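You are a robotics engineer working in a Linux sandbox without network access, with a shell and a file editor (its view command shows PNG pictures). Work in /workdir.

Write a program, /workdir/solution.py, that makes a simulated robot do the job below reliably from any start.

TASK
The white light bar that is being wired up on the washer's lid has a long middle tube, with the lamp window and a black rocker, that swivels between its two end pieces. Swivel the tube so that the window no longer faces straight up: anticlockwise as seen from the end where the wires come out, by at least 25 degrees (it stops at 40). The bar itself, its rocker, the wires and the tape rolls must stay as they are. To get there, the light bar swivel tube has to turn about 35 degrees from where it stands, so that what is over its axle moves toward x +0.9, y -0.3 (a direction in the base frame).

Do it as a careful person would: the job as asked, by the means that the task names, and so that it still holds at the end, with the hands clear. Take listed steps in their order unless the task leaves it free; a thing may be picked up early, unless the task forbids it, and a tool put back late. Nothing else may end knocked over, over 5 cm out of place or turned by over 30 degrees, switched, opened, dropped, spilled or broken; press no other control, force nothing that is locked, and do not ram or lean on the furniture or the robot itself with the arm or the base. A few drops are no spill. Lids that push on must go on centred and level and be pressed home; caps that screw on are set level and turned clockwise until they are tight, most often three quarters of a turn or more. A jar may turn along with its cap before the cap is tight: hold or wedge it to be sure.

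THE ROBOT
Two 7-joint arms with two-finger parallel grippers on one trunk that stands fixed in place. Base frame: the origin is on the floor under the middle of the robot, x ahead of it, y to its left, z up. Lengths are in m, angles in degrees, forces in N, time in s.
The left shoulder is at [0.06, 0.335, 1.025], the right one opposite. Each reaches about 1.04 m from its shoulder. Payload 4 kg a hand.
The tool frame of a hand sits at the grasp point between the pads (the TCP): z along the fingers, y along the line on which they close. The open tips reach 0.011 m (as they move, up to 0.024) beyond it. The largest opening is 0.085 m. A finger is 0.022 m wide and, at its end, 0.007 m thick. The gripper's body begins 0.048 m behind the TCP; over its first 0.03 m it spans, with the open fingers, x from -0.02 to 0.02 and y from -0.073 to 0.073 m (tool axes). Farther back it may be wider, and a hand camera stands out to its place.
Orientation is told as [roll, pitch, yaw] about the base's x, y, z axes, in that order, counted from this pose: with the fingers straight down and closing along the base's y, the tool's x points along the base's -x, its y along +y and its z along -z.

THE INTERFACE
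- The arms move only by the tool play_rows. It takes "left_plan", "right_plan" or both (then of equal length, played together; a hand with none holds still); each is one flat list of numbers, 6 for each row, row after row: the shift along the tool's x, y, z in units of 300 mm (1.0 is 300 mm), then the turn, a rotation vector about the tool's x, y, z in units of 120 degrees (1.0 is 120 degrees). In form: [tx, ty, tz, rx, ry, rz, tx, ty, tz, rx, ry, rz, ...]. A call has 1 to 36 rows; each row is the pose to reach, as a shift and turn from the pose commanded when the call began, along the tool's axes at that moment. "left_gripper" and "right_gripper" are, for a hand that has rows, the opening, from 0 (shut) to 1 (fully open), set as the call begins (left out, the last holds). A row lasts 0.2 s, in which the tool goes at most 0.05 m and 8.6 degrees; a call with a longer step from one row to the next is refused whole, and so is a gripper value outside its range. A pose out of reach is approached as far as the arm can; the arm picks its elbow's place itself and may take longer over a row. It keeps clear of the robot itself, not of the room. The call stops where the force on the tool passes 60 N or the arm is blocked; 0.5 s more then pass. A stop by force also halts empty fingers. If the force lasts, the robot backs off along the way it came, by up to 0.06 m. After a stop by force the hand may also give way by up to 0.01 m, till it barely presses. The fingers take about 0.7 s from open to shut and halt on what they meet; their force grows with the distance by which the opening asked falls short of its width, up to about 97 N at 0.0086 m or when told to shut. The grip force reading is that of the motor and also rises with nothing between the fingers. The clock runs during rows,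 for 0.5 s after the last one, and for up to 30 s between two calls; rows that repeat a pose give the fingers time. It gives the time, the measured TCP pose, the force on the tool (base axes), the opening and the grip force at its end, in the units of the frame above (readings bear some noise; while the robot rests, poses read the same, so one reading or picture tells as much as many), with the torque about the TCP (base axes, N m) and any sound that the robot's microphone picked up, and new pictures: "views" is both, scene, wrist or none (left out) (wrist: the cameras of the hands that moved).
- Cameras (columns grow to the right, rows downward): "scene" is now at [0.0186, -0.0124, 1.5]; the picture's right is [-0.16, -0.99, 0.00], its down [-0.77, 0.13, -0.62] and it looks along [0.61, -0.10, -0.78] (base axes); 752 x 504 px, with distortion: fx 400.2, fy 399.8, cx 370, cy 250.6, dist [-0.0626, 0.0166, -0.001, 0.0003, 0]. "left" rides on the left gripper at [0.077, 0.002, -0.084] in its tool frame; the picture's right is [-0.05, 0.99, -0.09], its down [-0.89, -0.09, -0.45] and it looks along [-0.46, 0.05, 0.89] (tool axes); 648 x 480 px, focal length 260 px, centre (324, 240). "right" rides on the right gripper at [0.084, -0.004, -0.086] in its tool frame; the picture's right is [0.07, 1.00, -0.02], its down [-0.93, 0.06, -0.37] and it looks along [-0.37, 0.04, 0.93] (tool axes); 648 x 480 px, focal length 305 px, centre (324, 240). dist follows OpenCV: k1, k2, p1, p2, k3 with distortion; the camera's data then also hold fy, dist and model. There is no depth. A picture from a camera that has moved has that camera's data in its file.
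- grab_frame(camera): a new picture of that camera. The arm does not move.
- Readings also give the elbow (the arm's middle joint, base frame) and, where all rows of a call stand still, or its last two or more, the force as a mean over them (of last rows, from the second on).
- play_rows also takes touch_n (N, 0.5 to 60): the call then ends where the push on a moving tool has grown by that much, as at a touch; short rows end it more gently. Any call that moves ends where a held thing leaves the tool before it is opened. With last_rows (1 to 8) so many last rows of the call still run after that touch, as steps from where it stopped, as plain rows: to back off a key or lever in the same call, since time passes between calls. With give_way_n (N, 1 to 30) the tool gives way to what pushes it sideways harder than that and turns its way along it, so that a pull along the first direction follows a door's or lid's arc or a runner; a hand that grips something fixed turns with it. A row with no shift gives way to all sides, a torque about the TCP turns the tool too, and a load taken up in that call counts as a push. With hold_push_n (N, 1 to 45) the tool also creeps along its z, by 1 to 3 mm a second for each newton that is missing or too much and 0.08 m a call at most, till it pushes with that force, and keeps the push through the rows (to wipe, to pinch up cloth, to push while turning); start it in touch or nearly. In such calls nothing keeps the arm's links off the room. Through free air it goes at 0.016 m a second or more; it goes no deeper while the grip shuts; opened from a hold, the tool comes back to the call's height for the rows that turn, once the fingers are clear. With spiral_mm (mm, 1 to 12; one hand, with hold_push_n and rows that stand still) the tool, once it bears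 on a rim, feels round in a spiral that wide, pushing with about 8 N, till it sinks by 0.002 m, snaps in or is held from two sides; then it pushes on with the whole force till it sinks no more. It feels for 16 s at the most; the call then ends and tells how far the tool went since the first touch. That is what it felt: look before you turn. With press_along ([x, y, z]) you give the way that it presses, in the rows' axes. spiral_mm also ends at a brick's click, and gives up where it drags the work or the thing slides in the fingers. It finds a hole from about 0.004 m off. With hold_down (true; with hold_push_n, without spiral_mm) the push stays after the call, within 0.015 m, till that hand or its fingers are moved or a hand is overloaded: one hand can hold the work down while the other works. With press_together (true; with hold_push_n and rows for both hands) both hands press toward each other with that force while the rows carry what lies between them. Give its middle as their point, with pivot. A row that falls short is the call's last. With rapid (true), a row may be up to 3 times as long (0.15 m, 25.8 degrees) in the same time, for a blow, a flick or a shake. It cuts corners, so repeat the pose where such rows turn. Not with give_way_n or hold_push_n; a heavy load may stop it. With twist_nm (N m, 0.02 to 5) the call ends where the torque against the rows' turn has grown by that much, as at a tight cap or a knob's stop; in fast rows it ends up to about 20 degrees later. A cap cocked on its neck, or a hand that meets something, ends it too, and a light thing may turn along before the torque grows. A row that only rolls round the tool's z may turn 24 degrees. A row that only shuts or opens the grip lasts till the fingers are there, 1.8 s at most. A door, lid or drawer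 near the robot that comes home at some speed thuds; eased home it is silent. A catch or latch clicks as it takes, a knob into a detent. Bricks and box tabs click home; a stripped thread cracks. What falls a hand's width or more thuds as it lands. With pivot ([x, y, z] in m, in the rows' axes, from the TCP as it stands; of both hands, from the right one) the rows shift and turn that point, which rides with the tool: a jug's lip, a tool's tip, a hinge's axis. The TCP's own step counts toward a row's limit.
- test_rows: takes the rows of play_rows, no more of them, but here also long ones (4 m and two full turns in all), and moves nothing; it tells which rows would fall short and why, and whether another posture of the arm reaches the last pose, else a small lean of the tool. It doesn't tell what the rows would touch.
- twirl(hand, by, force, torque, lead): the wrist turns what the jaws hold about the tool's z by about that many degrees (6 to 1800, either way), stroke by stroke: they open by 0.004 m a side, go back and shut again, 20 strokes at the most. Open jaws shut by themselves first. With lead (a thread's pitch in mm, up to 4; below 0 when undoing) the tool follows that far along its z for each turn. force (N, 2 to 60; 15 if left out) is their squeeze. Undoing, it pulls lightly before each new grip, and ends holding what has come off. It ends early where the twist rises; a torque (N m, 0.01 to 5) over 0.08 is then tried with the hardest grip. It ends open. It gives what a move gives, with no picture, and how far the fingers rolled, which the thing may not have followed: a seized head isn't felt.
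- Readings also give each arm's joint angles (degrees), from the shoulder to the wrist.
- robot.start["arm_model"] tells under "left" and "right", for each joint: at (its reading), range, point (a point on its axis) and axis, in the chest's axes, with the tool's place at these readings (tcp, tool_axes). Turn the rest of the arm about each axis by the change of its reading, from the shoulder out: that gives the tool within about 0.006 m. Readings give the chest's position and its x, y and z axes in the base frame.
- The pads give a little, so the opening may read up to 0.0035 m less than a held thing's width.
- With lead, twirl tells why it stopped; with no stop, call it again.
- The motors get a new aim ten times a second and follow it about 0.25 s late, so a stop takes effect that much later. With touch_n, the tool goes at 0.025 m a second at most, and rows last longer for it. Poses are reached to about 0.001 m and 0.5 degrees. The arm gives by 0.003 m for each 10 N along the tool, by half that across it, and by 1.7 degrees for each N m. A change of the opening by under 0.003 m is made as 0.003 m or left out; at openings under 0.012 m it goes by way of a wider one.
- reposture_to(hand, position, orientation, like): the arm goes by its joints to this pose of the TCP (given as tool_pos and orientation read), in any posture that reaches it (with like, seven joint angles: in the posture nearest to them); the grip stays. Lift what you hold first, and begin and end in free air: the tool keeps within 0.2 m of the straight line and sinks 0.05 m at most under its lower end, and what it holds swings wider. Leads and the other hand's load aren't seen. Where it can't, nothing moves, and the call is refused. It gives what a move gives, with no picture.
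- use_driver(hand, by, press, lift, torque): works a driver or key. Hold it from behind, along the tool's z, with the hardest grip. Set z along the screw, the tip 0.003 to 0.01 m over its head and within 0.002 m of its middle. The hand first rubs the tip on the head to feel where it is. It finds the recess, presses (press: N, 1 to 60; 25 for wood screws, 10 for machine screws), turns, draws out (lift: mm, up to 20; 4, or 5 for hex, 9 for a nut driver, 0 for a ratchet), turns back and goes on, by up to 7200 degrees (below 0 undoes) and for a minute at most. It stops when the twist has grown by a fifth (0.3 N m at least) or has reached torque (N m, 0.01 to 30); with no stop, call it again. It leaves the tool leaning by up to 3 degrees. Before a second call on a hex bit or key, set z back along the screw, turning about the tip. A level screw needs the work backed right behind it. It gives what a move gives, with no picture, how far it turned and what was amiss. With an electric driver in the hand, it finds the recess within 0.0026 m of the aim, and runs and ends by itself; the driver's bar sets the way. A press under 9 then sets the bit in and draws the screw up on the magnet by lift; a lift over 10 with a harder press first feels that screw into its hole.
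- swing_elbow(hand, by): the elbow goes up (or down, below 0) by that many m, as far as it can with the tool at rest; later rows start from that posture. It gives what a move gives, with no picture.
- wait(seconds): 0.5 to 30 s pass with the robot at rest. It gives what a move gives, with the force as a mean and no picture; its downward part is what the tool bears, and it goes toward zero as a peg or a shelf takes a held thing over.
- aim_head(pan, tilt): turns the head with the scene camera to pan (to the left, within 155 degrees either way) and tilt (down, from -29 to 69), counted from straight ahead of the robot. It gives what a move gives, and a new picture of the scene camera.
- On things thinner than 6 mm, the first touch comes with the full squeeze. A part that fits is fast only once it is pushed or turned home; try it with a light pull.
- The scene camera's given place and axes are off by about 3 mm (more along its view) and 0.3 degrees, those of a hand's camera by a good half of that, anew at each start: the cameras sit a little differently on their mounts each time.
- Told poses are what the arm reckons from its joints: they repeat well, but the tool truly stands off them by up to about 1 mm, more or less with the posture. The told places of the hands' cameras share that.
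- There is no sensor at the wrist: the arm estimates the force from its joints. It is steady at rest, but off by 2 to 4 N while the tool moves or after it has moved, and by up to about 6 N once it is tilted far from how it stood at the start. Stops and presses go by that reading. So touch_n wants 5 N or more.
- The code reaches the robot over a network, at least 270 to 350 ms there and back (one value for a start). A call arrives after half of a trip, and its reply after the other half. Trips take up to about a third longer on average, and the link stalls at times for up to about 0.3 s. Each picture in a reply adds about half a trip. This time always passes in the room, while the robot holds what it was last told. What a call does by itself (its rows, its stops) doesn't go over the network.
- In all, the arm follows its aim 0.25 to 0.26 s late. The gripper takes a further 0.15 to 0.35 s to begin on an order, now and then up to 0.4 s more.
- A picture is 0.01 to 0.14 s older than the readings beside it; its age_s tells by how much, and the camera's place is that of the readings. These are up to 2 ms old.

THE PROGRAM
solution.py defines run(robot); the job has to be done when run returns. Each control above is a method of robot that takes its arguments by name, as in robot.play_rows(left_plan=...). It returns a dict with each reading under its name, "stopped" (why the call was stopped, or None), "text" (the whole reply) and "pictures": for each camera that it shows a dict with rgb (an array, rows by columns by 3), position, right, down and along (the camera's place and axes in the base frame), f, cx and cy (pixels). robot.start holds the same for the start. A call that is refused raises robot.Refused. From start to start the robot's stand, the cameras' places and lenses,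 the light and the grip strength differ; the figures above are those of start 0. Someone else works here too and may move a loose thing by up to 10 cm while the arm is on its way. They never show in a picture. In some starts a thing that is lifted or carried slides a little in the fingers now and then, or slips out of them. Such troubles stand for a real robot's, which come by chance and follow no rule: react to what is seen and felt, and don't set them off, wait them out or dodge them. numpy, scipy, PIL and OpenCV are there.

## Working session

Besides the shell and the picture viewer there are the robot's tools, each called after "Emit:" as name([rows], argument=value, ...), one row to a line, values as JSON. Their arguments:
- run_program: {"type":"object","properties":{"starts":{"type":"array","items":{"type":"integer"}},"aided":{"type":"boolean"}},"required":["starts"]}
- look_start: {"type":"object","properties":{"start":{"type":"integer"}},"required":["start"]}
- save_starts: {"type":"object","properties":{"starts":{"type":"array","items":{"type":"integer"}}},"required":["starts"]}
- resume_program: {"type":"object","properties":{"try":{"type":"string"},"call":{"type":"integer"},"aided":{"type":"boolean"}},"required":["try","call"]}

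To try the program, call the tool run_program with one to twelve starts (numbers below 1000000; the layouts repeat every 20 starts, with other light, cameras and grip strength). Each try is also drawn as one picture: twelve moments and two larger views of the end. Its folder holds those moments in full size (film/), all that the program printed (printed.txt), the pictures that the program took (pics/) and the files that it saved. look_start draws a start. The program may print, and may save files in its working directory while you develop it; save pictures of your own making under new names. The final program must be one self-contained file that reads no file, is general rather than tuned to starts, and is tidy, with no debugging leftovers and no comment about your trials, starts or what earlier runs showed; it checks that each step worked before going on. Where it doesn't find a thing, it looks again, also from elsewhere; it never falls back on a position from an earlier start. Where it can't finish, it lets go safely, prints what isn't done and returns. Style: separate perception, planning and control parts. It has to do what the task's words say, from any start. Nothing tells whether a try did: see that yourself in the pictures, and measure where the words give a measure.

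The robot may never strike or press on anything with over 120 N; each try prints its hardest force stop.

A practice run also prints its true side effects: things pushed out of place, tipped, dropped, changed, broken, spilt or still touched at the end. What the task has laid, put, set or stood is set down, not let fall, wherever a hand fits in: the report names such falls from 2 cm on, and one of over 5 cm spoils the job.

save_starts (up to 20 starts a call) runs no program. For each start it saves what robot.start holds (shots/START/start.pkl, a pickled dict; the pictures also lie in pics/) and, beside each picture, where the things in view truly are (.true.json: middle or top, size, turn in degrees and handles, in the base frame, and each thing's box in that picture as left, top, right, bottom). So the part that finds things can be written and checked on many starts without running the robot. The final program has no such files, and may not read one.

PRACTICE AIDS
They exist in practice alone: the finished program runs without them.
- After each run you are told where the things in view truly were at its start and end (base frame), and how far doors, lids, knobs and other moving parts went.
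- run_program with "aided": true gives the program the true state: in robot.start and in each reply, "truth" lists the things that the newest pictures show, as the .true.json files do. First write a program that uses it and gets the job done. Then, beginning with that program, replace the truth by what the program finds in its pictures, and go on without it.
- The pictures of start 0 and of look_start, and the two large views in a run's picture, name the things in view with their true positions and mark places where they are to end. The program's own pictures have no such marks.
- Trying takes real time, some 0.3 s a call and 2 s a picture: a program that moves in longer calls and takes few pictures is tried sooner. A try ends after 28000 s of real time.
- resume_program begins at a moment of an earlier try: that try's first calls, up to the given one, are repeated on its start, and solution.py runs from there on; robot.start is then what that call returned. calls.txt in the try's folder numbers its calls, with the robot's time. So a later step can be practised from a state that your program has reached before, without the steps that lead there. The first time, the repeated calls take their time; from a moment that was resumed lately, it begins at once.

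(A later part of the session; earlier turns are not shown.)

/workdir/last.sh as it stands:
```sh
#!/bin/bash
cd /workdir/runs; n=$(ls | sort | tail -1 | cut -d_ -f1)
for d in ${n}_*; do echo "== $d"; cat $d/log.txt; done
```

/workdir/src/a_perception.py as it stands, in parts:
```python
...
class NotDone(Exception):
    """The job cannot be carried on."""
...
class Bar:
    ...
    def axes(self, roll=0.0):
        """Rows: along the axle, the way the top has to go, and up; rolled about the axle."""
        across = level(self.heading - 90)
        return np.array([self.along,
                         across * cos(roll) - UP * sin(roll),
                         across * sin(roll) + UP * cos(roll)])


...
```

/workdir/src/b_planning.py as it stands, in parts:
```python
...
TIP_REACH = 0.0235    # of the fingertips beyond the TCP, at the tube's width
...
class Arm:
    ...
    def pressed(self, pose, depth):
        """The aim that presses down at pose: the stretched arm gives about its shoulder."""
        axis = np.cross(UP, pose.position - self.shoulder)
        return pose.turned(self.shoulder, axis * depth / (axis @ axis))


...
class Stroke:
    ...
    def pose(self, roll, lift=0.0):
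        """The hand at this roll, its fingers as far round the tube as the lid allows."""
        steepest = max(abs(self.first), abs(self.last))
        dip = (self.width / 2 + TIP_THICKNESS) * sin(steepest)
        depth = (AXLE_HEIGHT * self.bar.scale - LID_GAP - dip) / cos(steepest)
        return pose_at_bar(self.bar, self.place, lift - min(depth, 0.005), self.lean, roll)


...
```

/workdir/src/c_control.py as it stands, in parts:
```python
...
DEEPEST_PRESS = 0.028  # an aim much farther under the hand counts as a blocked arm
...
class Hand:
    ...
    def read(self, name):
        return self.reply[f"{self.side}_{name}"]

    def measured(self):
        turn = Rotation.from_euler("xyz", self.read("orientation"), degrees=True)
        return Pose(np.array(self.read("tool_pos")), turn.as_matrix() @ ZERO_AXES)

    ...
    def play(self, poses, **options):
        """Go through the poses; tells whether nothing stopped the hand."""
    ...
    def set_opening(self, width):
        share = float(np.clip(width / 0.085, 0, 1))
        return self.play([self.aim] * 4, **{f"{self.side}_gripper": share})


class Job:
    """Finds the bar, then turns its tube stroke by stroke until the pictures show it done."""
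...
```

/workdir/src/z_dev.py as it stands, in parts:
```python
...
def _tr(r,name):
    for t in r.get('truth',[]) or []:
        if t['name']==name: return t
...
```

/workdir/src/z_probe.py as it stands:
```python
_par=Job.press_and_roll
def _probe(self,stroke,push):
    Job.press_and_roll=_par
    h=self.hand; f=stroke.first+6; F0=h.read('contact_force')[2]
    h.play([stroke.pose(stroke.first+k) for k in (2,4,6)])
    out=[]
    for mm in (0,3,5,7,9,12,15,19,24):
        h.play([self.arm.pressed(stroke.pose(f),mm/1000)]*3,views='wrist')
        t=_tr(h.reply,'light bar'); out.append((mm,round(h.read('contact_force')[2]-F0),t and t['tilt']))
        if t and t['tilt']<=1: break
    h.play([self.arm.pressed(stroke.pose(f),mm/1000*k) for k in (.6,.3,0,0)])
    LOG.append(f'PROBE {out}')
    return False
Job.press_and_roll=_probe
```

```bash
cd /workdir && ./last.sh; cat runs/010_start103/calls.txt | head -80
```

```text
== 010_start101
locate [-0.1 -0.3  1.2] sw -0.7/0.0 moved [0, 0, 0] pics 5 rolls {'black': 1, 'red': 4}
PROBE [(0, 0, 2), (3, 3, 0)]
stroke False s-0.000 lean 50.0 -8..10 gap 7 18.0 pinch True -0.0004 31.6 -> [-0.1 -0.3  1.2] sw 5.5/6.0 moved [0, 0, 0] [1, 4]
stroke True s-0.000 lean 47.5 -8..7 gap 8 18.0 pinch True -0.0004 31.8 -> [-0.4  1.1  1.2] sw 20.8/21.5 moved [1, 0, 0] [2, 4]
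stroke True s-0.000 lean 47.5 -8..7 gap 8 18.0 pinch True 0.0005 31.3 -> [-0.9  0.2  1.2] sw 36.4/36.8 moved [1, 0, 0] [1, 5]
min q4 17.8 |q6| 7.7 elbow 107
== 010_start102
locate [ 0.5 -1.4  0.6] sw -1.1/0.0 moved [0, 0, 0] pics 5 rolls {'black': 1, 'red': 5}
PROBE [(0, 2, 4), (3, 5, 1)]
stroke False s-0.000 lean 42.5 -10..9 gap 9 18.0 pinch True -0.0004 56.9 -> [-0.1 -0.1  0.6] sw 5.6/5.9 moved [1, 0, 0] [1, 6]
stroke True s-0.000 lean 40.0 -8..7 gap 11 18.0 pinch True -0.0004 57.1 -> [-0.1 -0.1  0.6] sw 21.5/21.0 moved [1, 0, 0] [1, 6]
stroke True s-0.000 lean 40.0 -8..7 gap 12 18.0 pinch True 0.0001 56.5 -> [0.3 0.8 0.6] sw 36.5/35.9 moved [2, 0, 0] [1, 6]
min q4 15.3 |q6| 8.5 elbow 109
== 010_start103
locate [ 1.8 -0.7  1.5] sw -0.8/0.0 moved [0, 0, 0] pics 5 rolls {'black': 1, 'red': 4}
PROBE [(0, 0, 5), (3, 2, 5), (5, 4, 5), (7, 6, 5), (9, 8, 4), (12, 10, 0)]
stroke False s-0.000 lean 40.0 -22..-7 gap 5 18.0 pinch True 0.0003 37.5 -> [ 0.9 -0.3  1.5] sw 5.4/5.3 moved [1, 0, 0] [1, 4]
stroke True s-0.000 lean 40.0 -22..-7 gap 5 18.0 pinch True 0.0003 37.8 -> [ 0.9 -0.3  1.5] sw 8.7/8.4 moved [1, 0, 0] [1, 4]
stroke True s-0.000 lean 40.0 -20..-7 gap 6 28.0 pinch True 0.0003 38.5 -> [-0.1  0.   1.5] sw 10.6/10.3 moved [2, 0, 0] [0, 5]
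stroke True s-0.000 lean 37.5 -22..-9 gap 6 28.0 pinch True 0.0003 37.7 -> [-0.1  0.   1.5] sw 25.3/24.4 moved [2, 0, 0] [2, 5]
stroke True s-0.000 lean 40.0 -18..-7 gap 7 28.0 pinch True -0.0001 37.5 -> [-0.1  0.   1.5] sw 36.9/37.0 moved [2, 0, 0] [1, 5]
min q4 17.1 |q6| 12.5 elbow 105
== 010_start104
locate [ 1.5 -0.7  1.8] sw -1.1/0.0 moved [0, 0, 0] pics 5 rolls {'black': 0, 'red': 4}
PROBE [(0, 2, 3), (3, 3, 0)]
stroke False s-0.000 lean 40.0 -10..9 gap 8 18.0 pinch True -0.0005 35.4 -> [ 1.5 -0.7  1.8] sw 6.1/6.4 moved [0, 0, 0] [1, 4]
stroke True s-0.000 lean 40.0 -8..7 gap 9 18.0 pinch True -0.0005 35.4 -> [2.5 1.  1.8] sw 21.3/21.6 moved [2, 0, 0] [1, 4]
stroke True s-0.000 lean 40.0 -8..7 gap 9 18.0 pinch True 0.0001 36.1 -> [2.5 1.  1.8] sw 36.4/36.2 moved [2, 0, 0] [1, 4]
min q4 28.7 |q6| 19.9 elbow 108
== 010_start105
locate [-1.9 -1.1  1.7] sw -0.7/0.0 moved [0, 0, 0] pics 5 rolls {'black': 3, 'red': 5}
PROBE [(0, 2, 0)]
stroke False s0.005 lean 55.0 -6..12 gap 7 18.0 pinch True -0.0002 26.3 -> [-1.7  1.1  1.7] sw 5.7/6.0 moved [2, 0, 0] [2, 5]
stroke True s-0.000 lean 42.5 -10..5 gap 7 18.0 pinch True -0.0002 26.2 -> [-3.1  0.8  1.7] sw 20.7/20.3 moved [2, 0, 0] [3, 5]
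stroke True s-0.000 lean 42.5 -10..5 gap 7 18.0 pinch True 0.0001 26.2 -> [-3.1  0.8  1.7] sw 35.5/35.8 moved [2, 0, 0] [3, 5]
min q4 18.5 |q6| 17.8 elbow 98
== 010_start106
locate [ 0.4 -0.1  0.8] sw -0.3/-0.0 moved [0, 0, 0] pics 5 rolls {'black': 2, 'red': 3}
PROBE [(0, 1, 0)]
stroke False s-0.000 lean 50.0 -10..8 gap 6 18.0 pinch True -0.0006 39.5 -> [0.7 0.8 0.8] sw 5.5/6.1 moved [1, 1, 0] [1, 3]
stroke True s-0.000 lean 50.0 -8..7 gap 7 18.0 pinch True -0.0006 39.8 -> [-0.2  1.1  0.8] sw 20.5/21.1 moved [1, 1, 0] [1, 3]
stroke True s-0.000 lean 50.0 -8..8 gap 7 18.0 pinch True -0.0001 50.8 -> [0.7 0.8 0.8] sw 36.6/36.7 moved [1, 1, 0] [2, 3]
min q4 6.0 |q6| 6.8 elbow 107
== 010_start107
locate [-0.1  0.1  1.4] sw -0.4/0.0 moved [0, 0, 0] pics 5 rolls {'black': 3, 'red': 4}
PROBE [(0, 0, 4), (3, 2, 0)]
stroke False s-0.000 lean 42.5 -22..-8 gap 3 18.0 pinch True -0.0005 43.1 -> [1.2 0.6 1.4] sw 6.6/6.1 moved [1, 0, 0] [3, 5]
stroke True s-0.000 lean 42.5 -22..-8 gap 3 18.0 pinch True -0.0003 43.3 -> [0.3 1.  1.4] sw 21.5/20.6 moved [1, 0, 0] [3, 4]
stroke True s-0.000 lean 42.5 -22..-8 gap 3 18.0 pinch True -0.0010 42.9 -> [0.3 1.  1.4] sw 35.4/34.8 moved [1, 0, 0] [4, 5]
min q4 18.2 |q6| 12.5 elbow 105
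== 010_start109
locate [-2.  -0.4  1.6] sw -1.5/0.0 moved [0, 0, 0] pics 5 rolls {'black': 4, 'red': 7}
PROBE [(0, 2, 1)]
stroke False s-0.000 lean 40.0 -10..9 gap 8 18.0 pinch True -0.0001 32.4 -> [-1.5  0.4  1.6] sw 6.1/6.0 moved [1, 0, 0] [4, 7]
stroke True s-0.000 lean 40.0 -8..7 gap 9 18.0 pinch True -0.0001 31.9 -> [-1.5  0.4  1.6] sw 20.9/21.0 moved [1, 0, 0] [4, 7]
stroke True s-0.000 lean 40.0 -8..7 gap 9 18.0 pinch True 0.0006 31.5 -> [-2.4  0.9  1.6] sw 35.7/36.1 moved [1, 0, 0] [4, 7]
min q4 27.6 |q6| 18.0 elbow 103
== 010_start110
locate [-0.3 -1.2  1.7] sw -1.0/0.0 moved [0, 0, 0] pics 5 rolls {'black': 1, 'red': 4}
PROBE [(0, 1, 0)]
stroke False s-0.000 lean 42.5 -10..9 gap 9 18.0 pinch True -0.0002 42.3 -> [-0.7  0.1  1.7] sw 7.4/6.6 moved [1, 0, 0] [1, 4]
stroke True s-0.000 lean 40.0 -8..6 gap 11 18.0 pinch True -0.0002 42.2 -> [-0.7  0.1  1.7] sw 20.2/20.8 moved [1, 0, 0] [1, 4]
stroke True s-0.000 lean 40.0 -8..8 gap 11 18.0 pinch True 0.0001 54.2 -> [-0.2  1.   1.7] sw 36.8/37.4 moved [2, 0, 0] [1, 4]
min q4 8.8 |q6| 11.2 elbow 111
== 010_start111
locate [-0.3 -0.2  1.1] sw -0.5/0.0 moved [0, 0, 0] pics 5 rolls {'black': 2, 'red': 4}
PROBE [(0, -2, 6), (3, 0, 5), (5, 2, 5), (7, 4, 0)]
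stroke False s-0.000 lean 50.0 -10..8 gap 6 18.0 pinch True -0.0002 47.7 -> [-0.3 -0.2  1.1] sw 6.2/6.1 moved [0, 0, 0] [2, 4]
stroke True s-0.000 lean 47.5 -8..7 gap 7 18.0 pinch True -0.0002 47.8 -> [-0.3 -0.2  1.1] sw 21.6/20.8 moved [0, 0, 0] [2, 4]
stroke True s-0.000 lean 47.5 -8..6 gap 7 18.0 pinch True 0.0007 47.4 -> [-0.3 -0.2  1.1] sw 35.6/35.3 moved [0, 0, 0] [2, 4]
min q4 15.1 |q6| 9.2 elbow 109
== 010_start113
locate [-0.3 -0.3  3.2] sw -1.4/0.0 moved [0, 0, 0] pics 5 rolls {'black': 2, 'red': 4}
PROBE [(0, 3, 6), (3, 6, 4), (5, 7, 1)]
stroke False s-0.005 lean 57.5 -8..8 gap 3 18.0 pinch True -0.0005 65.6 -> [-0.9  1.   3.2] sw 4.7/5.5 moved [1, 0, 0] [2, 5]
stroke True s-0.005 lean 47.5 -14..1 gap 4 18.0 pinch True -0.0001 35.4 -> [-0.5  2.   3.2] sw 19.2/20.6 moved [2, 0, 0] [2, 5]
stroke True s-0.005 lean 57.5 -8..8 gap 3 18.0 pinch True 0.0003 41.5 -> [-1.4  2.3  3.2] sw 36.4/37.1 moved [3, 0, 0] [2, 5]
min q4 10.1 |q6| 3.8 elbow 106
== 010_start114
locate [-1.7 -1.   0.4] sw -0.6/0.0 moved [0, 0, 0] pics 5 rolls {'black': 2, 'red': 7}
PROBE [(0, -1, 0)]
stroke False s-0.005 lean 55.0 -10..8 gap 3 18.0 pinch True -0.0002 44.1 -> [-0.8  0.8  0.4] sw 6.1/6.2 moved [2, 0, 0] [2, 8]
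stroke True s-0.000 lean 57.5 -4..11 gap 6 18.0 pinch True -0.0002 43.8 -> [-2.1  0.4  0.4] sw 20.3/20.9 moved [1, 0, 0] [2, 7]
stroke True s-0.000 lean 55.0 -8..8 gap 5 18.0 pinch True 0.0005 43.4 -> [-2.1  0.4  0.4] sw 36.3/37.2 moved [1, 0, 0] [2, 7]
min q4 2.4 |q6| 4.1 elbow 105
1 6.7 s reposture_to
2 7.0 s grab_frame
3 14.1 s play_rows
4 14.4 s grab_frame
5 17.1 s play_rows
6 17.5 s grab_frame
7 20.9 s play_rows
8 21.3 s grab_frame
9 23.8 s play_rows
10 24.1 s grab_frame
11 28.2 s play_rows
12 30.9 s play_rows
13 31.3 s grab_frame
14 34.1 s play_rows
15 36.2 s play_rows
16 37.9 s play_rows
17 39.4 s play_rows
18 40.9 s play_rows
19 42.6 s play_rows
20 44.2 s play_rows
21 45.9 s play_rows
22 47.6 s play_rows
23 49.2 s play_rows
24 51.1 s play_rows
25 53.2 s play_rows
26 55.5 s play_rows
27 57.4 s play_rows
28 59.6 s play_rows
29 60.9 s play_rows
30 61.2 s grab_frame
31 64.4 s play_rows
32 67.2 s play_rows
33 67.6 s grab_frame
34 70.4 s play_rows
35 73.0 s play_rows
36 74.7 s play_rows
37 76.6 s play_rows
38 82.2 s play_rows
39 84.2 s play_rows
40 86.5 s play_rows
41 88.4 s play_rows
42 90.8 s play_rows
43 92.1 s play_rows
44 92.5 s grab_frame
45 95.8 s play_rows
46 98.4 s play_rows
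47 98.8 s grab_frame
48 101.7 s play_rows
49 104.0 s play_rows
50 105.7 s play_rows
51 107.4 s play_rows
52 109.2 s play_rows
53 115.4 s play_rows
54 118.2 s play_rows
55 120.5 s play_rows
56 122.5 s play_rows
57 125.0 s play_rows
58 126.3 s play_rows
59 126.8 s grab_frame
60 130.0 s play_rows
61 132.7 s play_rows
62 133.1 s grab_frame
63 136.0 s play_rows
64 138.7 s play_rows
65 140.4 s play_rows
66 142.1 s play_rows
67 144.0 s play_rows
68 149.5 s play_rows
69 151.8 s play_rows
70 154.1 s play_rows
71 155.9 s play_rows
72 158.3 s play_rows
73 159.5 s play_rows
74 160.0 s grab_frame
75 163.3 s play_rows
76 166.0 s play_rows
77 166.4 s grab_frame
78 169.3 s play_rows
79 171.9 s play_rows
80 173.6 s play_rows
```

```bash
cd /workdir && cat > src/z_trace.py <<'EOF'

def _state(h,tag):
    r=h.robot._r.grab_frame(camera='right')
    b=_tr(r,'light bar'); t=_tr(r,'light bar swivel tube')
    LOG.append(f"      {tag}: tilt {b and b['tilt']} now {t and t['now']} F {np.array(h.read('contact_force'))} w {h.read('width')} g {h.read('finger_force')}")
def _par(self, stroke, push):
    def aims(rolls, depths):
        return [self.arm.pressed(stroke.pose(roll), depth) for roll, depth in np.broadcast(rolls, depths)]
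    hand, trial = self.hand, 0.01
    _state(hand,'pinched')
    unloaded = hand.read("contact_force")[2]
    hand.play(aims(stroke.first, trial * np.array([0.3, 0.6, 1, 1, 1])))
    borne = hand.read("contact_force")[2] - unloaded
    depth = min(trial * push / borne, DEEPEST_PRESS)
    hand.play(aims(stroke.first, np.linspace(trial, depth, 4))); _state(hand,f'pressed {depth:.3f}')
    mid=(stroke.first+stroke.last)/2
    hand.play(aims(np.linspace(stroke.first, mid, 6), depth)); _state(hand,'half')
    hand.play(aims(np.linspace(mid, stroke.last, 6), depth)); _state(hand,'rolled')
    hand.play(aims(stroke.last, depth * np.array([1, 1, 0.75, 0.5, 0.25, 0, 0]))); _state(hand,'eased')
    return True
Job.press_and_roll=_par
EOF
cat src/a_perception.py src/b_planning.py src/c_control.py src/z_dev.py src/z_trace.py > solution.py
```

```text
(no output)
```

Emit:
run_program(starts=[103], aided=true)

```text
start 103: the program ran to its end; ended at 135 s after 77 calls; force stops 0; side effects: none; picture: runs/011_start103/film.png
truly, at the start (base frame, m): light bar swivel tube middle [0.859, 0.045, 0.722], turned to -0.0 degrees (shut -40.0, open 40.0); multimeter dial middle [0.37, -0.194, 0.744], turned to 0.0 degrees (shut 0.0, open 120.0); multimeter middle [0.369, -0.18, 0.723], turned -86.0 degrees; black meter probe middle [0.495, -0.133, 0.715], turned -86.0 degrees; red meter probe middle [0.497, -0.166, 0.715], turned -86.0 degrees; black wire offcut middle [0.473, -0.23, 0.71]; red wire offcut middle [0.526, -0.238, 0.71]; red test lead middle [0.564, -0.247, 0.711]; black test lead middle [0.569, -0.25, 0.711]; white cable offcut middle [0.594, -0.222, 0.711]
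truly, at the end (base frame, m): light bar swivel tube middle [0.859, 0.046, 0.722], turned to -33.8 degrees (shut -40.0, open 40.0); second black tape strip middle [0.789, -0.008, 0.717], its own corners [[0.762, 0.004, 0.709], [0.818, 0.002, 0.709], [0.818, 0.002, 0.726], [0.762, 0.004, 0.726]], 9% lying open; black insulating tape roll middle [0.79, 0.015, 0.717], turned -11.0 degrees; spin tub lid middle [0.872, -0.178, 0.703], turned to -0.0 degrees (shut 0.0, open 104.0); first black tape strip middle [0.775, 0.033, 0.717], its own corners [[0.804, 0.043, 0.709], [0.761, 0.006, 0.709], [0.761, 0.006, 0.726], [0.804, 0.043, 0.726]], 8% lying open; light bar middle [0.858, 0.046, 0.721], turned -111.0 degrees; first red tape strip middle [0.906, 0.022, 0.717], its own corners [[0.916, 0.051, 0.709], [0.917, -0.005, 0.709], [0.917, -0.005, 0.725], [0.916, 0.051, 0.725]], 10% lying open; red insulating tape roll middle [0.924, 0.02, 0.717], turned -66.0 degrees; light bar rocker switch middle [0.875, 0.072, 0.731], turned to -12.0 degrees (shut -12.0, open 12.0); second red tape strip middle [0.94, 0.012, 0.717], its own corners [[0.919, -0.006, 0.709], [0.939, 0.041, 0.709], [0.939, 0.041, 0.725], [0.919, -0.006, 0.725]], 9% lying open; wash tub lid middle [0.854, 0.118, 0.703], turned to -0.0 degrees (shut 0.0, open 104.0); wash selector dial middle [1.053, -0.051, 0.725], turned to 0.0 degrees (shut -90.0, open 90.0); white cable offcut middle [0.594, -0.222, 0.711]; spin timer dial middle [1.061, -0.166, 0.725], turned to 0.0 degrees (shut 0.0, open 270.0); red lamp lead middle [0.885, 0.148, 0.711]; black lamp lead middle [0.852, 0.159, 0.71]
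truly, parts that move: light bar swivel tube turns from -40 (shut) to 40 (open) degrees: -0 at the start, -33.8 to 0.6 on the way, -33.8 at the end; multimeter dial turns from 0 (shut) to 120 (open) degrees: 0 at the start, 0 to 0 on the way, 0 at the end; light bar rocker switch turns from -12 (shut) to 12 (open) degrees: -12 at the start, -12 to -12 on the way, -12 at the end; wash tub lid turns from 0 (shut) to 104 (open) degrees: -0 at the start, -0 to -0 on the way, -0 at the end; spin tub lid turns from 0 (shut) to 104 (open) degrees: -0 at the start, -0 to -0 on the way, -0 at the end; wash timer dial turns from 0 (shut) to 300 (open) degrees: 0 at the start, 0 to 0 on the way, 0 at the end; wash selector dial turns from -90 (shut) to 90 (open) degrees: 0 at the start, 0 to 0 on the way, 0 at the end; spin timer dial turns from 0 (shut) to 270 (open) degrees: 0 at the start, 0 to 0 on the way, 0 at the end
Done: the window is turned by 34.4 degrees.
```

```bash
cd /workdir && ./last.sh
```

```text
== 011_start103
locate [ 1.7 -0.8  1.6] sw -1.0/0.0 moved [0, 0, 0] pics 5 rolls {'black': 1, 'red': 4}
      pinched: tilt 0 now -0.0 F [-1.2  3.2  1.4] w 0.0269 g 37.7
      pressed 0.023: tilt 0 now 0.6 F [-1.9  5.2 18.2] w 0.0265 g 37.3
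      half: tilt 0 now -5.4 F [-1.5  3.7 18.7] w 0.0265 g 37.5
      rolled: tilt 0 now -12.2 F [-1.4  3.1 18.6] w 0.0265 g 37.4
      eased: tilt 0 now -12.2 F [-1.4  0.7  2. ] w 0.0265 g 37.6
stroke True s-0.000 lean 40.0 -22..-7 gap 5 18.0 pinch True 0.0003 37.7 -> [1.1 0.5 1.6] sw 12.6/12.2 moved [1, 0, 0] [0, 5]
      pinched: tilt 0 now -12.2 F [-1.6  2.4  1.9] w 0.0269 g 37.9
      pressed 0.025: tilt 0 now -13.5 F [-1.   4.3 20.4] w 0.0269 g 37.7
      half: tilt 0 now -20.5 F [-2.7  5.2 19.1] w 0.0269 g 37.9
      rolled: tilt 0 now -26.8 F [-0.6  5.8 19.8] w 0.0269 g 38.0
      eased: tilt 0 now -27.4 F [-1.1  2.1  0.7] w 0.0269 g 37.2
stroke True s-0.000 lean 37.5 -22..-10 gap 6 18.0 pinch True 0.0003 37.9 -> [0.2 0.9 1.6] sw 28.3/27.4 moved [2, 0, 0] [1, 4]
      pinched: tilt 0 now -27.5 F [-1.3  2.5  2.8] w 0.0265 g 38.0
      pressed 0.022: tilt 0 now -27.5 F [-0.7  4.8 19.3] w 0.0265 g 38.3
      half: tilt 0 now -29.7 F [ 0.8  4.6 17.5] w 0.0265 g 38.3
      rolled: tilt 0 now -33.7 F [ 1.   5.7 17.8] w 0.0265 g 37.8
      eased: tilt 0 now -33.8 F [-2.2  2.9  0.2] w 0.0265 g 37.8
stroke True s-0.000 lean 37.5 -18..-10 gap 7 18.0 pinch True -0.0001 38.0 -> [1.1 0.5 1.6] sw 34.4/33.8 moved [1, 0, 0] [1, 5]
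min q4 18.8 |q6| 12.6 elbow 105
```

```bash
cd /workdir && cat > src/z_grip.py <<'EOF'

def _pinch(self, stroke, squeeze):
    out=[]
    for short in (0.003,0.005, 0.0085, 0.012, 0.018, 0.03):
        self.hand.set_opening(stroke.width - short)
        out.append((short,self.hand.read('width'),self.hand.read('finger_force')))
        if self.hand.read('finger_force')>65: break
    LOG.append(f'GRIP {out}')
    raise NotDone('probe')
Job.pinch=_pinch
EOF
cat src/a_perception.py src/b_planning.py src/c_control.py src/z_dev.py src/z_grip.py > solution.py
```

```text
(no output)
```

Emit:
run_program(starts=[103,105], aided=true)

```text
start 103: the program ran to its end; ended at 55 s after 25 calls; force stops 0; side effects: none; picture: runs/012_start103/film.png
truly, at the start (base frame, m): light bar swivel tube middle [0.859, 0.045, 0.722], turned to -0.0 degrees (shut -40.0, open 40.0); multimeter dial middle [0.37, -0.194, 0.744], turned to 0.0 degrees (shut 0.0, open 120.0); multimeter middle [0.369, -0.18, 0.723], turned -86.0 degrees; black meter probe middle [0.495, -0.133, 0.715], turned -86.0 degrees; red meter probe middle [0.497, -0.166, 0.715], turned -86.0 degrees; black wire offcut middle [0.473, -0.23, 0.71]; red wire offcut middle [0.526, -0.238, 0.71]; red test lead middle [0.564, -0.247, 0.711]; black test lead middle [0.569, -0.25, 0.711]; white cable offcut middle [0.594, -0.222, 0.711]
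truly, at the end (base frame, m): light bar swivel tube middle [0.859, 0.045, 0.722], turned to -0.0 degrees (shut -40.0, open 40.0); second black tape strip middle [0.789, -0.008, 0.717], its own corners [[0.762, 0.004, 0.709], [0.818, 0.002, 0.709], [0.818, 0.002, 0.726], [0.762, 0.004, 0.726]], 9% lying open; black insulating tape roll middle [0.79, 0.015, 0.717], turned -11.0 degrees; spin tub lid middle [0.872, -0.178, 0.703], turned to -0.0 degrees (shut 0.0, open 104.0); first black tape strip middle [0.775, 0.033, 0.717], its own corners [[0.804, 0.043, 0.709], [0.761, 0.006, 0.709], [0.761, 0.006, 0.726], [0.804, 0.043, 0.726]], 8% lying open; light bar middle [0.859, 0.045, 0.721], turned -111.0 degrees; first red tape strip middle [0.906, 0.022, 0.717], its own corners [[0.916, 0.051, 0.709], [0.917, -0.005, 0.709], [0.917, -0.005, 0.725], [0.916, 0.051, 0.725]], 10% lying open; light bar rocker switch middle [0.869, 0.073, 0.733], turned to -12.0 degrees (shut -12.0, open 12.0); red insulating tape roll middle [0.924, 0.02, 0.717], turned -66.0 degrees; second red tape strip middle [0.94, 0.012, 0.717], its own corners [[0.919, -0.006, 0.709], [0.939, 0.041, 0.709], [0.939, 0.041, 0.725], [0.919, -0.006, 0.725]], 9% lying open; wash tub lid middle [0.854, 0.118, 0.703], turned to -0.0 degrees (shut 0.0, open 104.0); wash selector dial middle [1.053, -0.051, 0.725], turned to 0.0 degrees (shut -90.0, open 90.0); white cable offcut middle [0.594, -0.222, 0.711]; spin timer dial middle [1.061, -0.166, 0.725], turned to 0.0 degrees (shut 0.0, open 270.0); red lamp lead middle [0.885, 0.147, 0.711]; black lamp lead middle [0.852, 0.158, 0.71]
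truly, parts that move: light bar swivel tube turns from -40 (shut) to 40 (open) degrees: -0 at the start, -0.1 to -0 on the way, -0 at the end; multimeter dial turns from 0 (shut) to 120 (open) degrees: 0 at the start, 0 to 0 on the way, 0 at the end; light bar rocker switch turns from -12 (shut) to 12 (open) degrees: -12 at the start, -12 to -12 on the way, -12 at the end; wash tub lid turns from 0 (shut) to 104 (open) degrees: -0 at the start, -0 to -0 on the way, -0 at the end; spin tub lid turns from 0 (shut) to 104 (open) degrees: -0 at the start, -0 to -0 on the way, -0 at the end; wash timer dial turns from 0 (shut) to 300 (open) degrees: 0 at the start, 0 to 0 on the way, 0 at the end; wash selector dial turns from -90 (shut) to 90 (open) degrees: 0 at the start, 0 to 0 on the way, 0 at the end; spin timer dial turns from 0 (shut) to 270 (open) degrees: 0 at the start, 0 to 0 on the way, 0 at the end
Not done: the tube is not swivelled as asked, because probe.

start 105: the program ran to its end; ended at 55 s after 25 calls; force stops 0; side effects: none; picture: runs/012_start105/film.png
truly, at the start (base frame, m): light bar swivel tube middle [0.875, -0.087, 0.723], turned to -0.0 degrees (shut -40.0, open 40.0); multimeter dial middle [0.359, -0.232, 0.744], turned to 0.0 degrees (shut 0.0, open 120.0); red meter probe middle [0.492, -0.228, 0.717], turned -96.0 degrees; black meter probe middle [0.495, -0.195, 0.717], turned -96.0 degrees; black wire offcut middle [0.452, -0.285, 0.711]; red wire offcut middle [0.502, -0.302, 0.711]; red test lead middle [0.537, -0.318, 0.712]; black test lead middle [0.542, -0.321, 0.712]; multimeter middle [0.36, -0.218, 0.724], turned -96.0 degrees; white cable offcut middle [0.571, -0.299, 0.712]
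truly, at the end (base frame, m): light bar swivel tube middle [0.874, -0.086, 0.723], turned to -0.1 degrees (shut -40.0, open 40.0); second black tape strip middle [0.798, -0.126, 0.719], its own corners [[0.774, -0.109, 0.711], [0.827, -0.121, 0.711], [0.827, -0.121, 0.727], [0.774, -0.109, 0.727]], 9% lying open; black insulating tape roll middle [0.803, -0.104, 0.719], turned -21.0 degrees; spin tub lid middle [0.848, -0.306, 0.704], turned to -0.0 degrees (shut 0.0, open 104.0); first black tape strip middle [0.791, -0.085, 0.719], its own corners [[0.82, -0.081, 0.711], [0.774, -0.108, 0.711], [0.774, -0.108, 0.727], [0.82, -0.081, 0.727]], 9% lying open; light bar middle [0.874, -0.086, 0.722], turned -121.0 degrees; first red tape strip middle [0.917, -0.119, 0.719], its own corners [[0.936, -0.099, 0.711], [0.922, -0.146, 0.711], [0.922, -0.146, 0.726], [0.936, -0.099, 0.726]], 10% lying open; light bar rocker switch middle [0.889, -0.061, 0.734], turned to -12.0 degrees (shut -12.0, open 12.0); red insulating tape roll middle [0.933, -0.124, 0.718], turned -76.0 degrees; second red tape strip middle [0.947, -0.133, 0.719], its own corners [[0.923, -0.146, 0.711], [0.951, -0.106, 0.711], [0.951, -0.106, 0.726], [0.923, -0.146, 0.726]], 9% lying open; wash tub lid middle [0.883, -0.016, 0.704], turned to -0.0 degrees (shut 0.0, open 104.0); white cable offcut middle [0.571, -0.299, 0.712]; wash selector dial middle [1.045, -0.215, 0.725], turned to 0.0 degrees (shut -90.0, open 90.0); spin timer dial middle [1.033, -0.328, 0.725], turned to 0.0 degrees (shut 0.0, open 270.0); red lamp lead middle [0.917, 0.007, 0.712]; black lamp lead middle [0.887, 0.024, 0.711]
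truly, parts that move: light bar swivel tube turns from -40 (shut) to 40 (open) degrees: -0 at the start, -0.1 to -0 on the way, -0.1 at the end; multimeter dial turns from 0 (shut) to 120 (open) degrees: 0 at the start, 0 to 0 on the way, 0 at the end; light bar rocker switch turns from -12 (shut) to 12 (open) degrees: -12 at the start, -12 to -12 on the way, -12 at the end; wash tub lid turns from 0 (shut) to 104 (open) degrees: -0 at the start, -0 to -0 on the way, -0 at the end; spin tub lid turns from 0 (shut) to 104 (open) degrees: -0 at the start, -0 to -0 on the way, -0 at the end; wash selector dial turns from -90 (shut) to 90 (open) degrees: 0 at the start, 0 to 0 on the way, 0 at the end; wash timer dial turns from 0 (shut) to 300 (open) degrees: 0 at the start, 0 to 0 on the way, 0 at the end; spin timer dial turns from 0 (shut) to 270 (open) degrees: 0 at the start, 0 to 0 on the way, 0 at the end
Not done: the tube is not swivelled as asked, because probe.
```

```bash
cd /workdir && ./last.sh
```

```text
== 012_start103
locate [ 1.8 -0.7  1.5] sw -0.6/0.0 moved [0, 0, 0] pics 5 rolls {'black': 1, 'red': 5}
GRIP [(0.003, 0.0269, 17.9), (0.005, 0.0269, 22.5), (0.0085, 0.0269, 38.0), (0.012, 0.0269, 37.3), (0.018, 0.0269, 38.0), (0.03, 0.0269, 37.5)]
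min q4 23.6 |q6| 12.2 elbow 109
== 012_start105
locate [-1.8 -1.1  1.7] sw -0.6/0.0 moved [0, 0, 0] pics 5 rolls {'black': 3, 'red': 5}
GRIP [(0.003, 0.026, 17.5), (0.005, 0.026, 17.9), (0.0085, 0.026, 26.4), (0.012, 0.026, 26.0), (0.018, 0.026, 25.8), (0.03, 0.026, 26.4)]
min q4 47.1 |q6| 17.8 elbow 99
```

```bash
cd /workdir && cat src/a_perception.py src/b_planning.py src/c_control.py src/z_dev.py src/z_trace.py src/z_probe.py > solution.py
```

```text
(no output)
```

Emit:
run_program(starts=[103], aided=true)

```text
start 103: the program ran to its end; ended at 174 s after 97 calls; force stops 0; side effects: none; picture: runs/013_start103/film.png
truly, at the start (base frame, m): light bar swivel tube middle [0.859, 0.045, 0.722], turned to -0.0 degrees (shut -40.0, open 40.0); multimeter dial middle [0.37, -0.194, 0.744], turned to 0.0 degrees (shut 0.0, open 120.0); multimeter middle [0.369, -0.18, 0.723], turned -86.0 degrees; black meter probe middle [0.495, -0.133, 0.715], turned -86.0 degrees; red meter probe middle [0.497, -0.166, 0.715], turned -86.0 degrees; black wire offcut middle [0.473, -0.23, 0.71]; red wire offcut middle [0.526, -0.238, 0.71]; red test lead middle [0.564, -0.247, 0.711]; black test lead middle [0.569, -0.25, 0.711]; white cable offcut middle [0.594, -0.222, 0.711]
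truly, at the end (base frame, m): light bar swivel tube middle [0.859, 0.046, 0.722], turned to -36.6 degrees (shut -40.0, open 40.0); second black tape strip middle [0.789, -0.008, 0.717], its own corners [[0.762, 0.004, 0.709], [0.818, 0.002, 0.709], [0.818, 0.002, 0.726], [0.762, 0.004, 0.726]], 9% lying open; black insulating tape roll middle [0.79, 0.015, 0.717], turned -11.0 degrees; spin tub lid middle [0.872, -0.178, 0.703], turned to -0.0 degrees (shut 0.0, open 104.0); first black tape strip middle [0.775, 0.033, 0.717], its own corners [[0.804, 0.043, 0.709], [0.761, 0.006, 0.709], [0.761, 0.006, 0.726], [0.804, 0.043, 0.726]], 8% lying open; light bar middle [0.859, 0.046, 0.721], turned -111.0 degrees; first red tape strip middle [0.906, 0.022, 0.717], its own corners [[0.916, 0.051, 0.709], [0.917, -0.005, 0.709], [0.917, -0.005, 0.725], [0.916, 0.051, 0.725]], 10% lying open; red insulating tape roll middle [0.924, 0.02, 0.717], turned -66.0 degrees; light bar rocker switch middle [0.876, 0.072, 0.731], turned to -12.0 degrees (shut -12.0, open 12.0); second red tape strip middle [0.94, 0.012, 0.717], its own corners [[0.919, -0.006, 0.709], [0.939, 0.041, 0.709], [0.939, 0.041, 0.725], [0.919, -0.006, 0.725]], 9% lying open; wash tub lid middle [0.854, 0.118, 0.703], turned to -0.0 degrees (shut 0.0, open 104.0); wash selector dial middle [1.053, -0.051, 0.725], turned to 0.0 degrees (shut -90.0, open 90.0); white cable offcut middle [0.594, -0.222, 0.711]; spin timer dial middle [1.061, -0.166, 0.725], turned to 0.0 degrees (shut 0.0, open 270.0); red lamp lead middle [0.884, 0.148, 0.711]; black lamp lead middle [0.852, 0.159, 0.71]
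truly, parts that move: light bar swivel tube turns from -40 (shut) to 40 (open) degrees: -0 at the start, -36.6 to -0 on the way, -36.6 at the end; multimeter dial turns from 0 (shut) to 120 (open) degrees: 0 at the start, 0 to 0 on the way, 0 at the end; light bar rocker switch turns from -12 (shut) to 12 (open) degrees: -12 at the start, -12 to -12 on the way, -12 at the end; wash tub lid turns from 0 (shut) to 104 (open) degrees: -0 at the start, -0 to -0 on the way, -0 at the end; spin tub lid turns from 0 (shut) to 104 (open) degrees: -0 at the start, -0 to -0 on the way, -0 at the end; wash timer dial turns from 0 (shut) to 300 (open) degrees: 0 at the start, 0 to 0 on the way, 0 at the end; wash selector dial turns from -90 (shut) to 90 (open) degrees: 0 at the start, 0 to 0 on the way, 0 at the end; spin timer dial turns from 0 (shut) to 270 (open) degrees: 0 at the start, 0 to 0 on the way, 0 at the end
Done: the window is turned by 36.6 degrees.
```

```bash
cd /workdir && ./last.sh
```

```text
== 013_start103
locate [ 1.7 -0.7  1.5] sw -0.7/0.0 moved [0, 0, 0] pics 5 rolls {'black': 1, 'red': 4}
PROBE [(0, 2, 5), (3, 5, 5), (5, 7, 5), (7, 7, 0)]
stroke False s-0.000 lean 40.0 -22..-7 gap 5 18.0 pinch True -0.0001 37.8 -> [2.1 0.2 1.5] sw 5.7/5.7 moved [1, 0, 0] [1, 4]
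      pinched: tilt 0 now -5.7 F [0.  3.8 1.8] w 0.0269 g 37.2
      pressed 0.024: tilt 0 now -5.2 F [-1.4  6.1 19.6] w 0.0269 g 37.8
      half: tilt 0 now -5.2 F [ 1.   6.8 18.7] w 0.0265 g 37.2
      rolled: tilt 0 now -9.7 F [-0.4  4.7 17.1] w 0.0265 g 36.8
      eased: tilt 0 now -9.9 F [-1.6  2.6  0.8] w 0.0265 g 36.6
stroke True s-0.000 lean 40.0 -22..-7 gap 5 18.0 pinch True 0.0003 37.2 -> [ 1.7 -0.7  1.5] sw 10.2/9.9 moved [0, 0, 0] [1, 4]
      pinched: tilt 0 now -9.9 F [-0.1  3.9  1.8] w 0.0269 g 37.5
      pressed 0.028: tilt 0 now -9.8 F [ 0.   5.9 23. ] w 0.0269 g 37.7
      half: tilt 0 now -15.6 F [-0.7  6.5 22.6] w 0.0269 g 38.0
      rolled: tilt 0 now -18.9 F [-0.9  6.1 23. ] w 0.0269 g 37.4
      eased: tilt 0 now -15.8 F [-2.7  2.7 -0.3] w 0.0269 g 37.6
stroke True s-0.000 lean 40.0 -20..-7 gap 6 28.0 pinch True 0.0003 37.5 -> [ 0.8 -0.4  1.5] sw 16.2/15.8 moved [1, 0, 0] [0, 4]
      pinched: tilt 0 now -15.9 F [-2.7  2.9  0.5] w 0.0269 g 37.8
      pressed 0.028: tilt 0 now -17.6 F [-1.   4.3 23.2] w 0.0265 g 38.3
      half: tilt 0 now -27.0 F [ 1.6  6.  20.7] w 0.0265 g 37.6
      rolled: tilt 0 now -36.0 F [-2.3  5.6 21.3] w 0.0265 g 38.8
      eased: tilt 0 now -36.6 F [-1.9  1.9  0.7] w 0.0265 g 37.6
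stroke True s-0.000 lean 40.0 -22..-7 gap 5 28.0 pinch True 0.0003 37.8 -> [ 0.8 -0.4  1.5] sw 36.6/36.6 moved [1, 0, 0] [0, 4]
min q4 17.0 |q6| 12.9 elbow 105
```

```bash
cd /workdir && cat > src/z_trace.py <<'EOF'

def _state(h,tag,stroke):
    r=h.robot._r.grab_frame(camera='right')
    b=_tr(r,'light bar'); t=_tr(r,'light bar swivel tube')
    m=h.measured()
    if tag=='pinched': LAST['loc']=m.axes.T@(stroke.bar.centre-m.position)
    d=stroke.bar.axes()@(m.position+m.axes@LAST['loc']-stroke.bar.centre)*1000
    y=stroke.bar.axes()@m.axes[:,1]
    low=min((m.position+m.axes@(-0.011,s*(stroke.width/2+0.007),TIP_REACH))[2] for s in (-1,1))
    LOG.append(f"      {tag}: tilt {b and b['tilt']} now {t and t['now']} roll {np.degrees(np.arctan(-y[2]/y[1])):.1f} d {d} low-axle {(low-t['pivot'][2])*1000:.1f} F {np.array(h.read('contact_force'))} w {h.read('width')} g {h.read('finger_force')}")
def _par0(self, stroke, push):
    def aims(rolls, depths):
        return [self.arm.pressed(stroke.pose(roll), depth) for roll, depth in np.broadcast(rolls, depths)]
    hand, trial = self.hand, 0.01
    _state(hand,'pinched',stroke)
    unloaded = hand.read("contact_force")[2]
    hand.play(aims(stroke.first, trial * np.array([0.3, 0.6, 1, 1, 1]))); _state(hand,'trial',stroke)
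    borne = hand.read("contact_force")[2] - unloaded
    depth = min(trial * push / borne, DEEPEST_PRESS)
    hand.play(aims(stroke.first, np.linspace(trial, depth, 4))); _state(hand,f'pressed {depth:.3f}',stroke)
    mid=(stroke.first+stroke.last)/2
    hand.play(aims(np.linspace(stroke.first, mid, 6), depth)); _state(hand,'half',stroke)
    hand.play(aims(np.linspace(mid, stroke.last, 6), depth)); _state(hand,'rolled',stroke)
    hand.play(aims(stroke.last, depth * np.array([1, 1, 0.75, 0.5, 0.25, 0, 0]))); _state(hand,'eased',stroke)
    return True
Job.press_and_roll=_par0
EOF
cat src/a_perception.py src/b_planning.py src/c_control.py src/z_dev.py src/z_trace.py src/z_probe.py > solution.py
```

```text
(no output)
```

Emit:
run_program(starts=[103,105], aided=true)

```text
start 103: the program ran to its end; ended at 176 s after 100 calls; force stops 0; side effects: none; picture: runs/014_start103/film.png
truly, at the start (base frame, m): light bar swivel tube middle [0.859, 0.045, 0.722], turned to -0.0 degrees (shut -40.0, open 40.0); multimeter dial middle [0.37, -0.194, 0.744], turned to 0.0 degrees (shut 0.0, open 120.0); multimeter middle [0.369, -0.18, 0.723], turned -86.0 degrees; black meter probe middle [0.495, -0.133, 0.715], turned -86.0 degrees; red meter probe middle [0.497, -0.166, 0.715], turned -86.0 degrees; black wire offcut middle [0.473, -0.23, 0.71]; red wire offcut middle [0.526, -0.238, 0.71]; red test lead middle [0.564, -0.247, 0.711]; black test lead middle [0.569, -0.25, 0.711]; white cable offcut middle [0.594, -0.222, 0.711]
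truly, at the end (base frame, m): light bar swivel tube middle [0.859, 0.046, 0.722], turned to -36.1 degrees (shut -40.0, open 40.0); second black tape strip middle [0.789, -0.008, 0.717], its own corners [[0.762, 0.004, 0.709], [0.818, 0.002, 0.709], [0.818, 0.002, 0.726], [0.762, 0.004, 0.726]], 9% lying open; black insulating tape roll middle [0.79, 0.015, 0.717], turned -11.0 degrees; spin tub lid middle [0.872, -0.178, 0.703], turned to -0.0 degrees (shut 0.0, open 104.0); first black tape strip middle [0.775, 0.033, 0.717], its own corners [[0.804, 0.043, 0.709], [0.761, 0.006, 0.709], [0.761, 0.006, 0.726], [0.804, 0.043, 0.726]], 8% lying open; light bar middle [0.859, 0.046, 0.721], turned -110.0 degrees; first red tape strip middle [0.906, 0.022, 0.717], its own corners [[0.916, 0.051, 0.709], [0.917, -0.005, 0.709], [0.917, -0.005, 0.725], [0.916, 0.051, 0.725]], 10% lying open; red insulating tape roll middle [0.924, 0.02, 0.717], turned -66.0 degrees; light bar rocker switch middle [0.875, 0.072, 0.731], turned to -12.0 degrees (shut -12.0, open 12.0); second red tape strip middle [0.94, 0.012, 0.717], its own corners [[0.919, -0.006, 0.709], [0.939, 0.041, 0.709], [0.939, 0.041, 0.725], [0.919, -0.006, 0.725]], 9% lying open; wash tub lid middle [0.854, 0.118, 0.703], turned to -0.0 degrees (shut 0.0, open 104.0); wash selector dial middle [1.053, -0.051, 0.725], turned to 0.0 degrees (shut -90.0, open 90.0); white cable offcut middle [0.594, -0.222, 0.711]; spin timer dial middle [1.061, -0.166, 0.725], turned to 0.0 degrees (shut 0.0, open 270.0); red lamp lead middle [0.884, 0.148, 0.711]; black lamp lead middle [0.851, 0.159, 0.71]
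truly, parts that move: light bar swivel tube turns from -40 (shut) to 40 (open) degrees: -0 at the start, -36.1 to -0 on the way, -36.1 at the end; multimeter dial turns from 0 (shut) to 120 (open) degrees: 0 at the start, 0 to 0 on the way, 0 at the end; light bar rocker switch turns from -12 (shut) to 12 (open) degrees: -12 at the start, -12 to -12 on the way, -12 at the end; wash tub lid turns from 0 (shut) to 104 (open) degrees: -0 at the start, -0 to -0 on the way, -0 at the end; spin tub lid turns from 0 (shut) to 104 (open) degrees: -0 at the start, -0 to -0 on the way, -0 at the end; wash timer dial turns from 0 (shut) to 300 (open) degrees: 0 at the start, 0 to 0 on the way, 0 at the end; wash selector dial turns from -90 (shut) to 90 (open) degrees: 0 at the start, 0 to 0 on the way, 0 at the end; spin timer dial turns from 0 (shut) to 270 (open) degrees: 0 at the start, 0 to 0 on the way, 0 at the end
Done: the window is turned by 36.2 degrees.

start 105: the program ran to its end; ended at 129 s after 75 calls; force stops 0; side effects: none; picture: runs/014_start105/film.png
truly, at the start (base frame, m): light bar swivel tube middle [0.875, -0.087, 0.723], turned to -0.0 degrees (shut -40.0, open 40.0); multimeter dial middle [0.359, -0.232, 0.744], turned to 0.0 degrees (shut 0.0, open 120.0); red meter probe middle [0.492, -0.228, 0.717], turned -96.0 degrees; black meter probe middle [0.495, -0.195, 0.717], turned -96.0 degrees; black wire offcut middle [0.452, -0.285, 0.711]; red wire offcut middle [0.502, -0.302, 0.711]; red test lead middle [0.537, -0.318, 0.712]; black test lead middle [0.542, -0.321, 0.712]; multimeter middle [0.36, -0.218, 0.724], turned -96.0 degrees; white cable offcut middle [0.571, -0.299, 0.712]
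truly, at the end (base frame, m): light bar swivel tube middle [0.873, -0.086, 0.723], turned to -40.0 degrees (shut -40.0, open 40.0); second black tape strip middle [0.798, -0.126, 0.719], its own corners [[0.774, -0.109, 0.711], [0.827, -0.121, 0.711], [0.827, -0.121, 0.727], [0.774, -0.109, 0.727]], 9% lying open; black insulating tape roll middle [0.803, -0.104, 0.719], turned -21.0 degrees; spin tub lid middle [0.848, -0.306, 0.704], turned to -0.0 degrees (shut 0.0, open 104.0); first black tape strip middle [0.791, -0.085, 0.719], its own corners [[0.82, -0.081, 0.711], [0.774, -0.108, 0.711], [0.774, -0.108, 0.727], [0.82, -0.081, 0.727]], 9% lying open; light bar middle [0.873, -0.086, 0.722], turned -121.0 degrees; first red tape strip middle [0.917, -0.119, 0.719], its own corners [[0.936, -0.099, 0.711], [0.922, -0.146, 0.711], [0.922, -0.146, 0.726], [0.936, -0.099, 0.726]], 10% lying open; red insulating tape roll middle [0.933, -0.124, 0.718], turned -76.0 degrees; light bar rocker switch middle [0.894, -0.065, 0.731], turned to -12.0 degrees (shut -12.0, open 12.0); second red tape strip middle [0.947, -0.133, 0.719], its own corners [[0.923, -0.146, 0.711], [0.951, -0.106, 0.711], [0.951, -0.106, 0.726], [0.923, -0.146, 0.726]], 9% lying open; wash tub lid middle [0.883, -0.016, 0.704], turned to -0.0 degrees (shut 0.0, open 104.0); white cable offcut middle [0.571, -0.299, 0.712]; wash selector dial middle [1.045, -0.215, 0.725], turned to 0.0 degrees (shut -90.0, open 90.0); spin timer dial middle [1.033, -0.328, 0.725], turned to 0.0 degrees (shut 0.0, open 270.0); red lamp lead middle [0.916, 0.008, 0.712]; black lamp lead middle [0.887, 0.024, 0.711]
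truly, parts that move: light bar swivel tube turns from -40 (shut) to 40 (open) degrees: -0 at the start, -40 to -0 on the way, -40 at the end; multimeter dial turns from 0 (shut) to 120 (open) degrees: 0 at the start, 0 to 0 on the way, 0 at the end; light bar rocker switch turns from -12 (shut) to 12 (open) degrees: -12 at the start, -12 to -12 on the way, -12 at the end; wash tub lid turns from 0 (shut) to 104 (open) degrees: -0 at the start, -0 to -0 on the way, -0 at the end; spin tub lid turns from 0 (shut) to 104 (open) degrees: -0 at the start, -0 to -0 on the way, -0 at the end; wash selector dial turns from -90 (shut) to 90 (open) degrees: 0 at the start, 0 to 0 on the way, 0 at the end; wash timer dial turns from 0 (shut) to 300 (open) degrees: 0 at the start, 0 to 0 on the way, 0 at the end; spin timer dial turns from 0 (shut) to 270 (open) degrees: 0 at the start, 0 to 0 on the way, 0 at the end
Done: the window is turned by 39.7 degrees.
```

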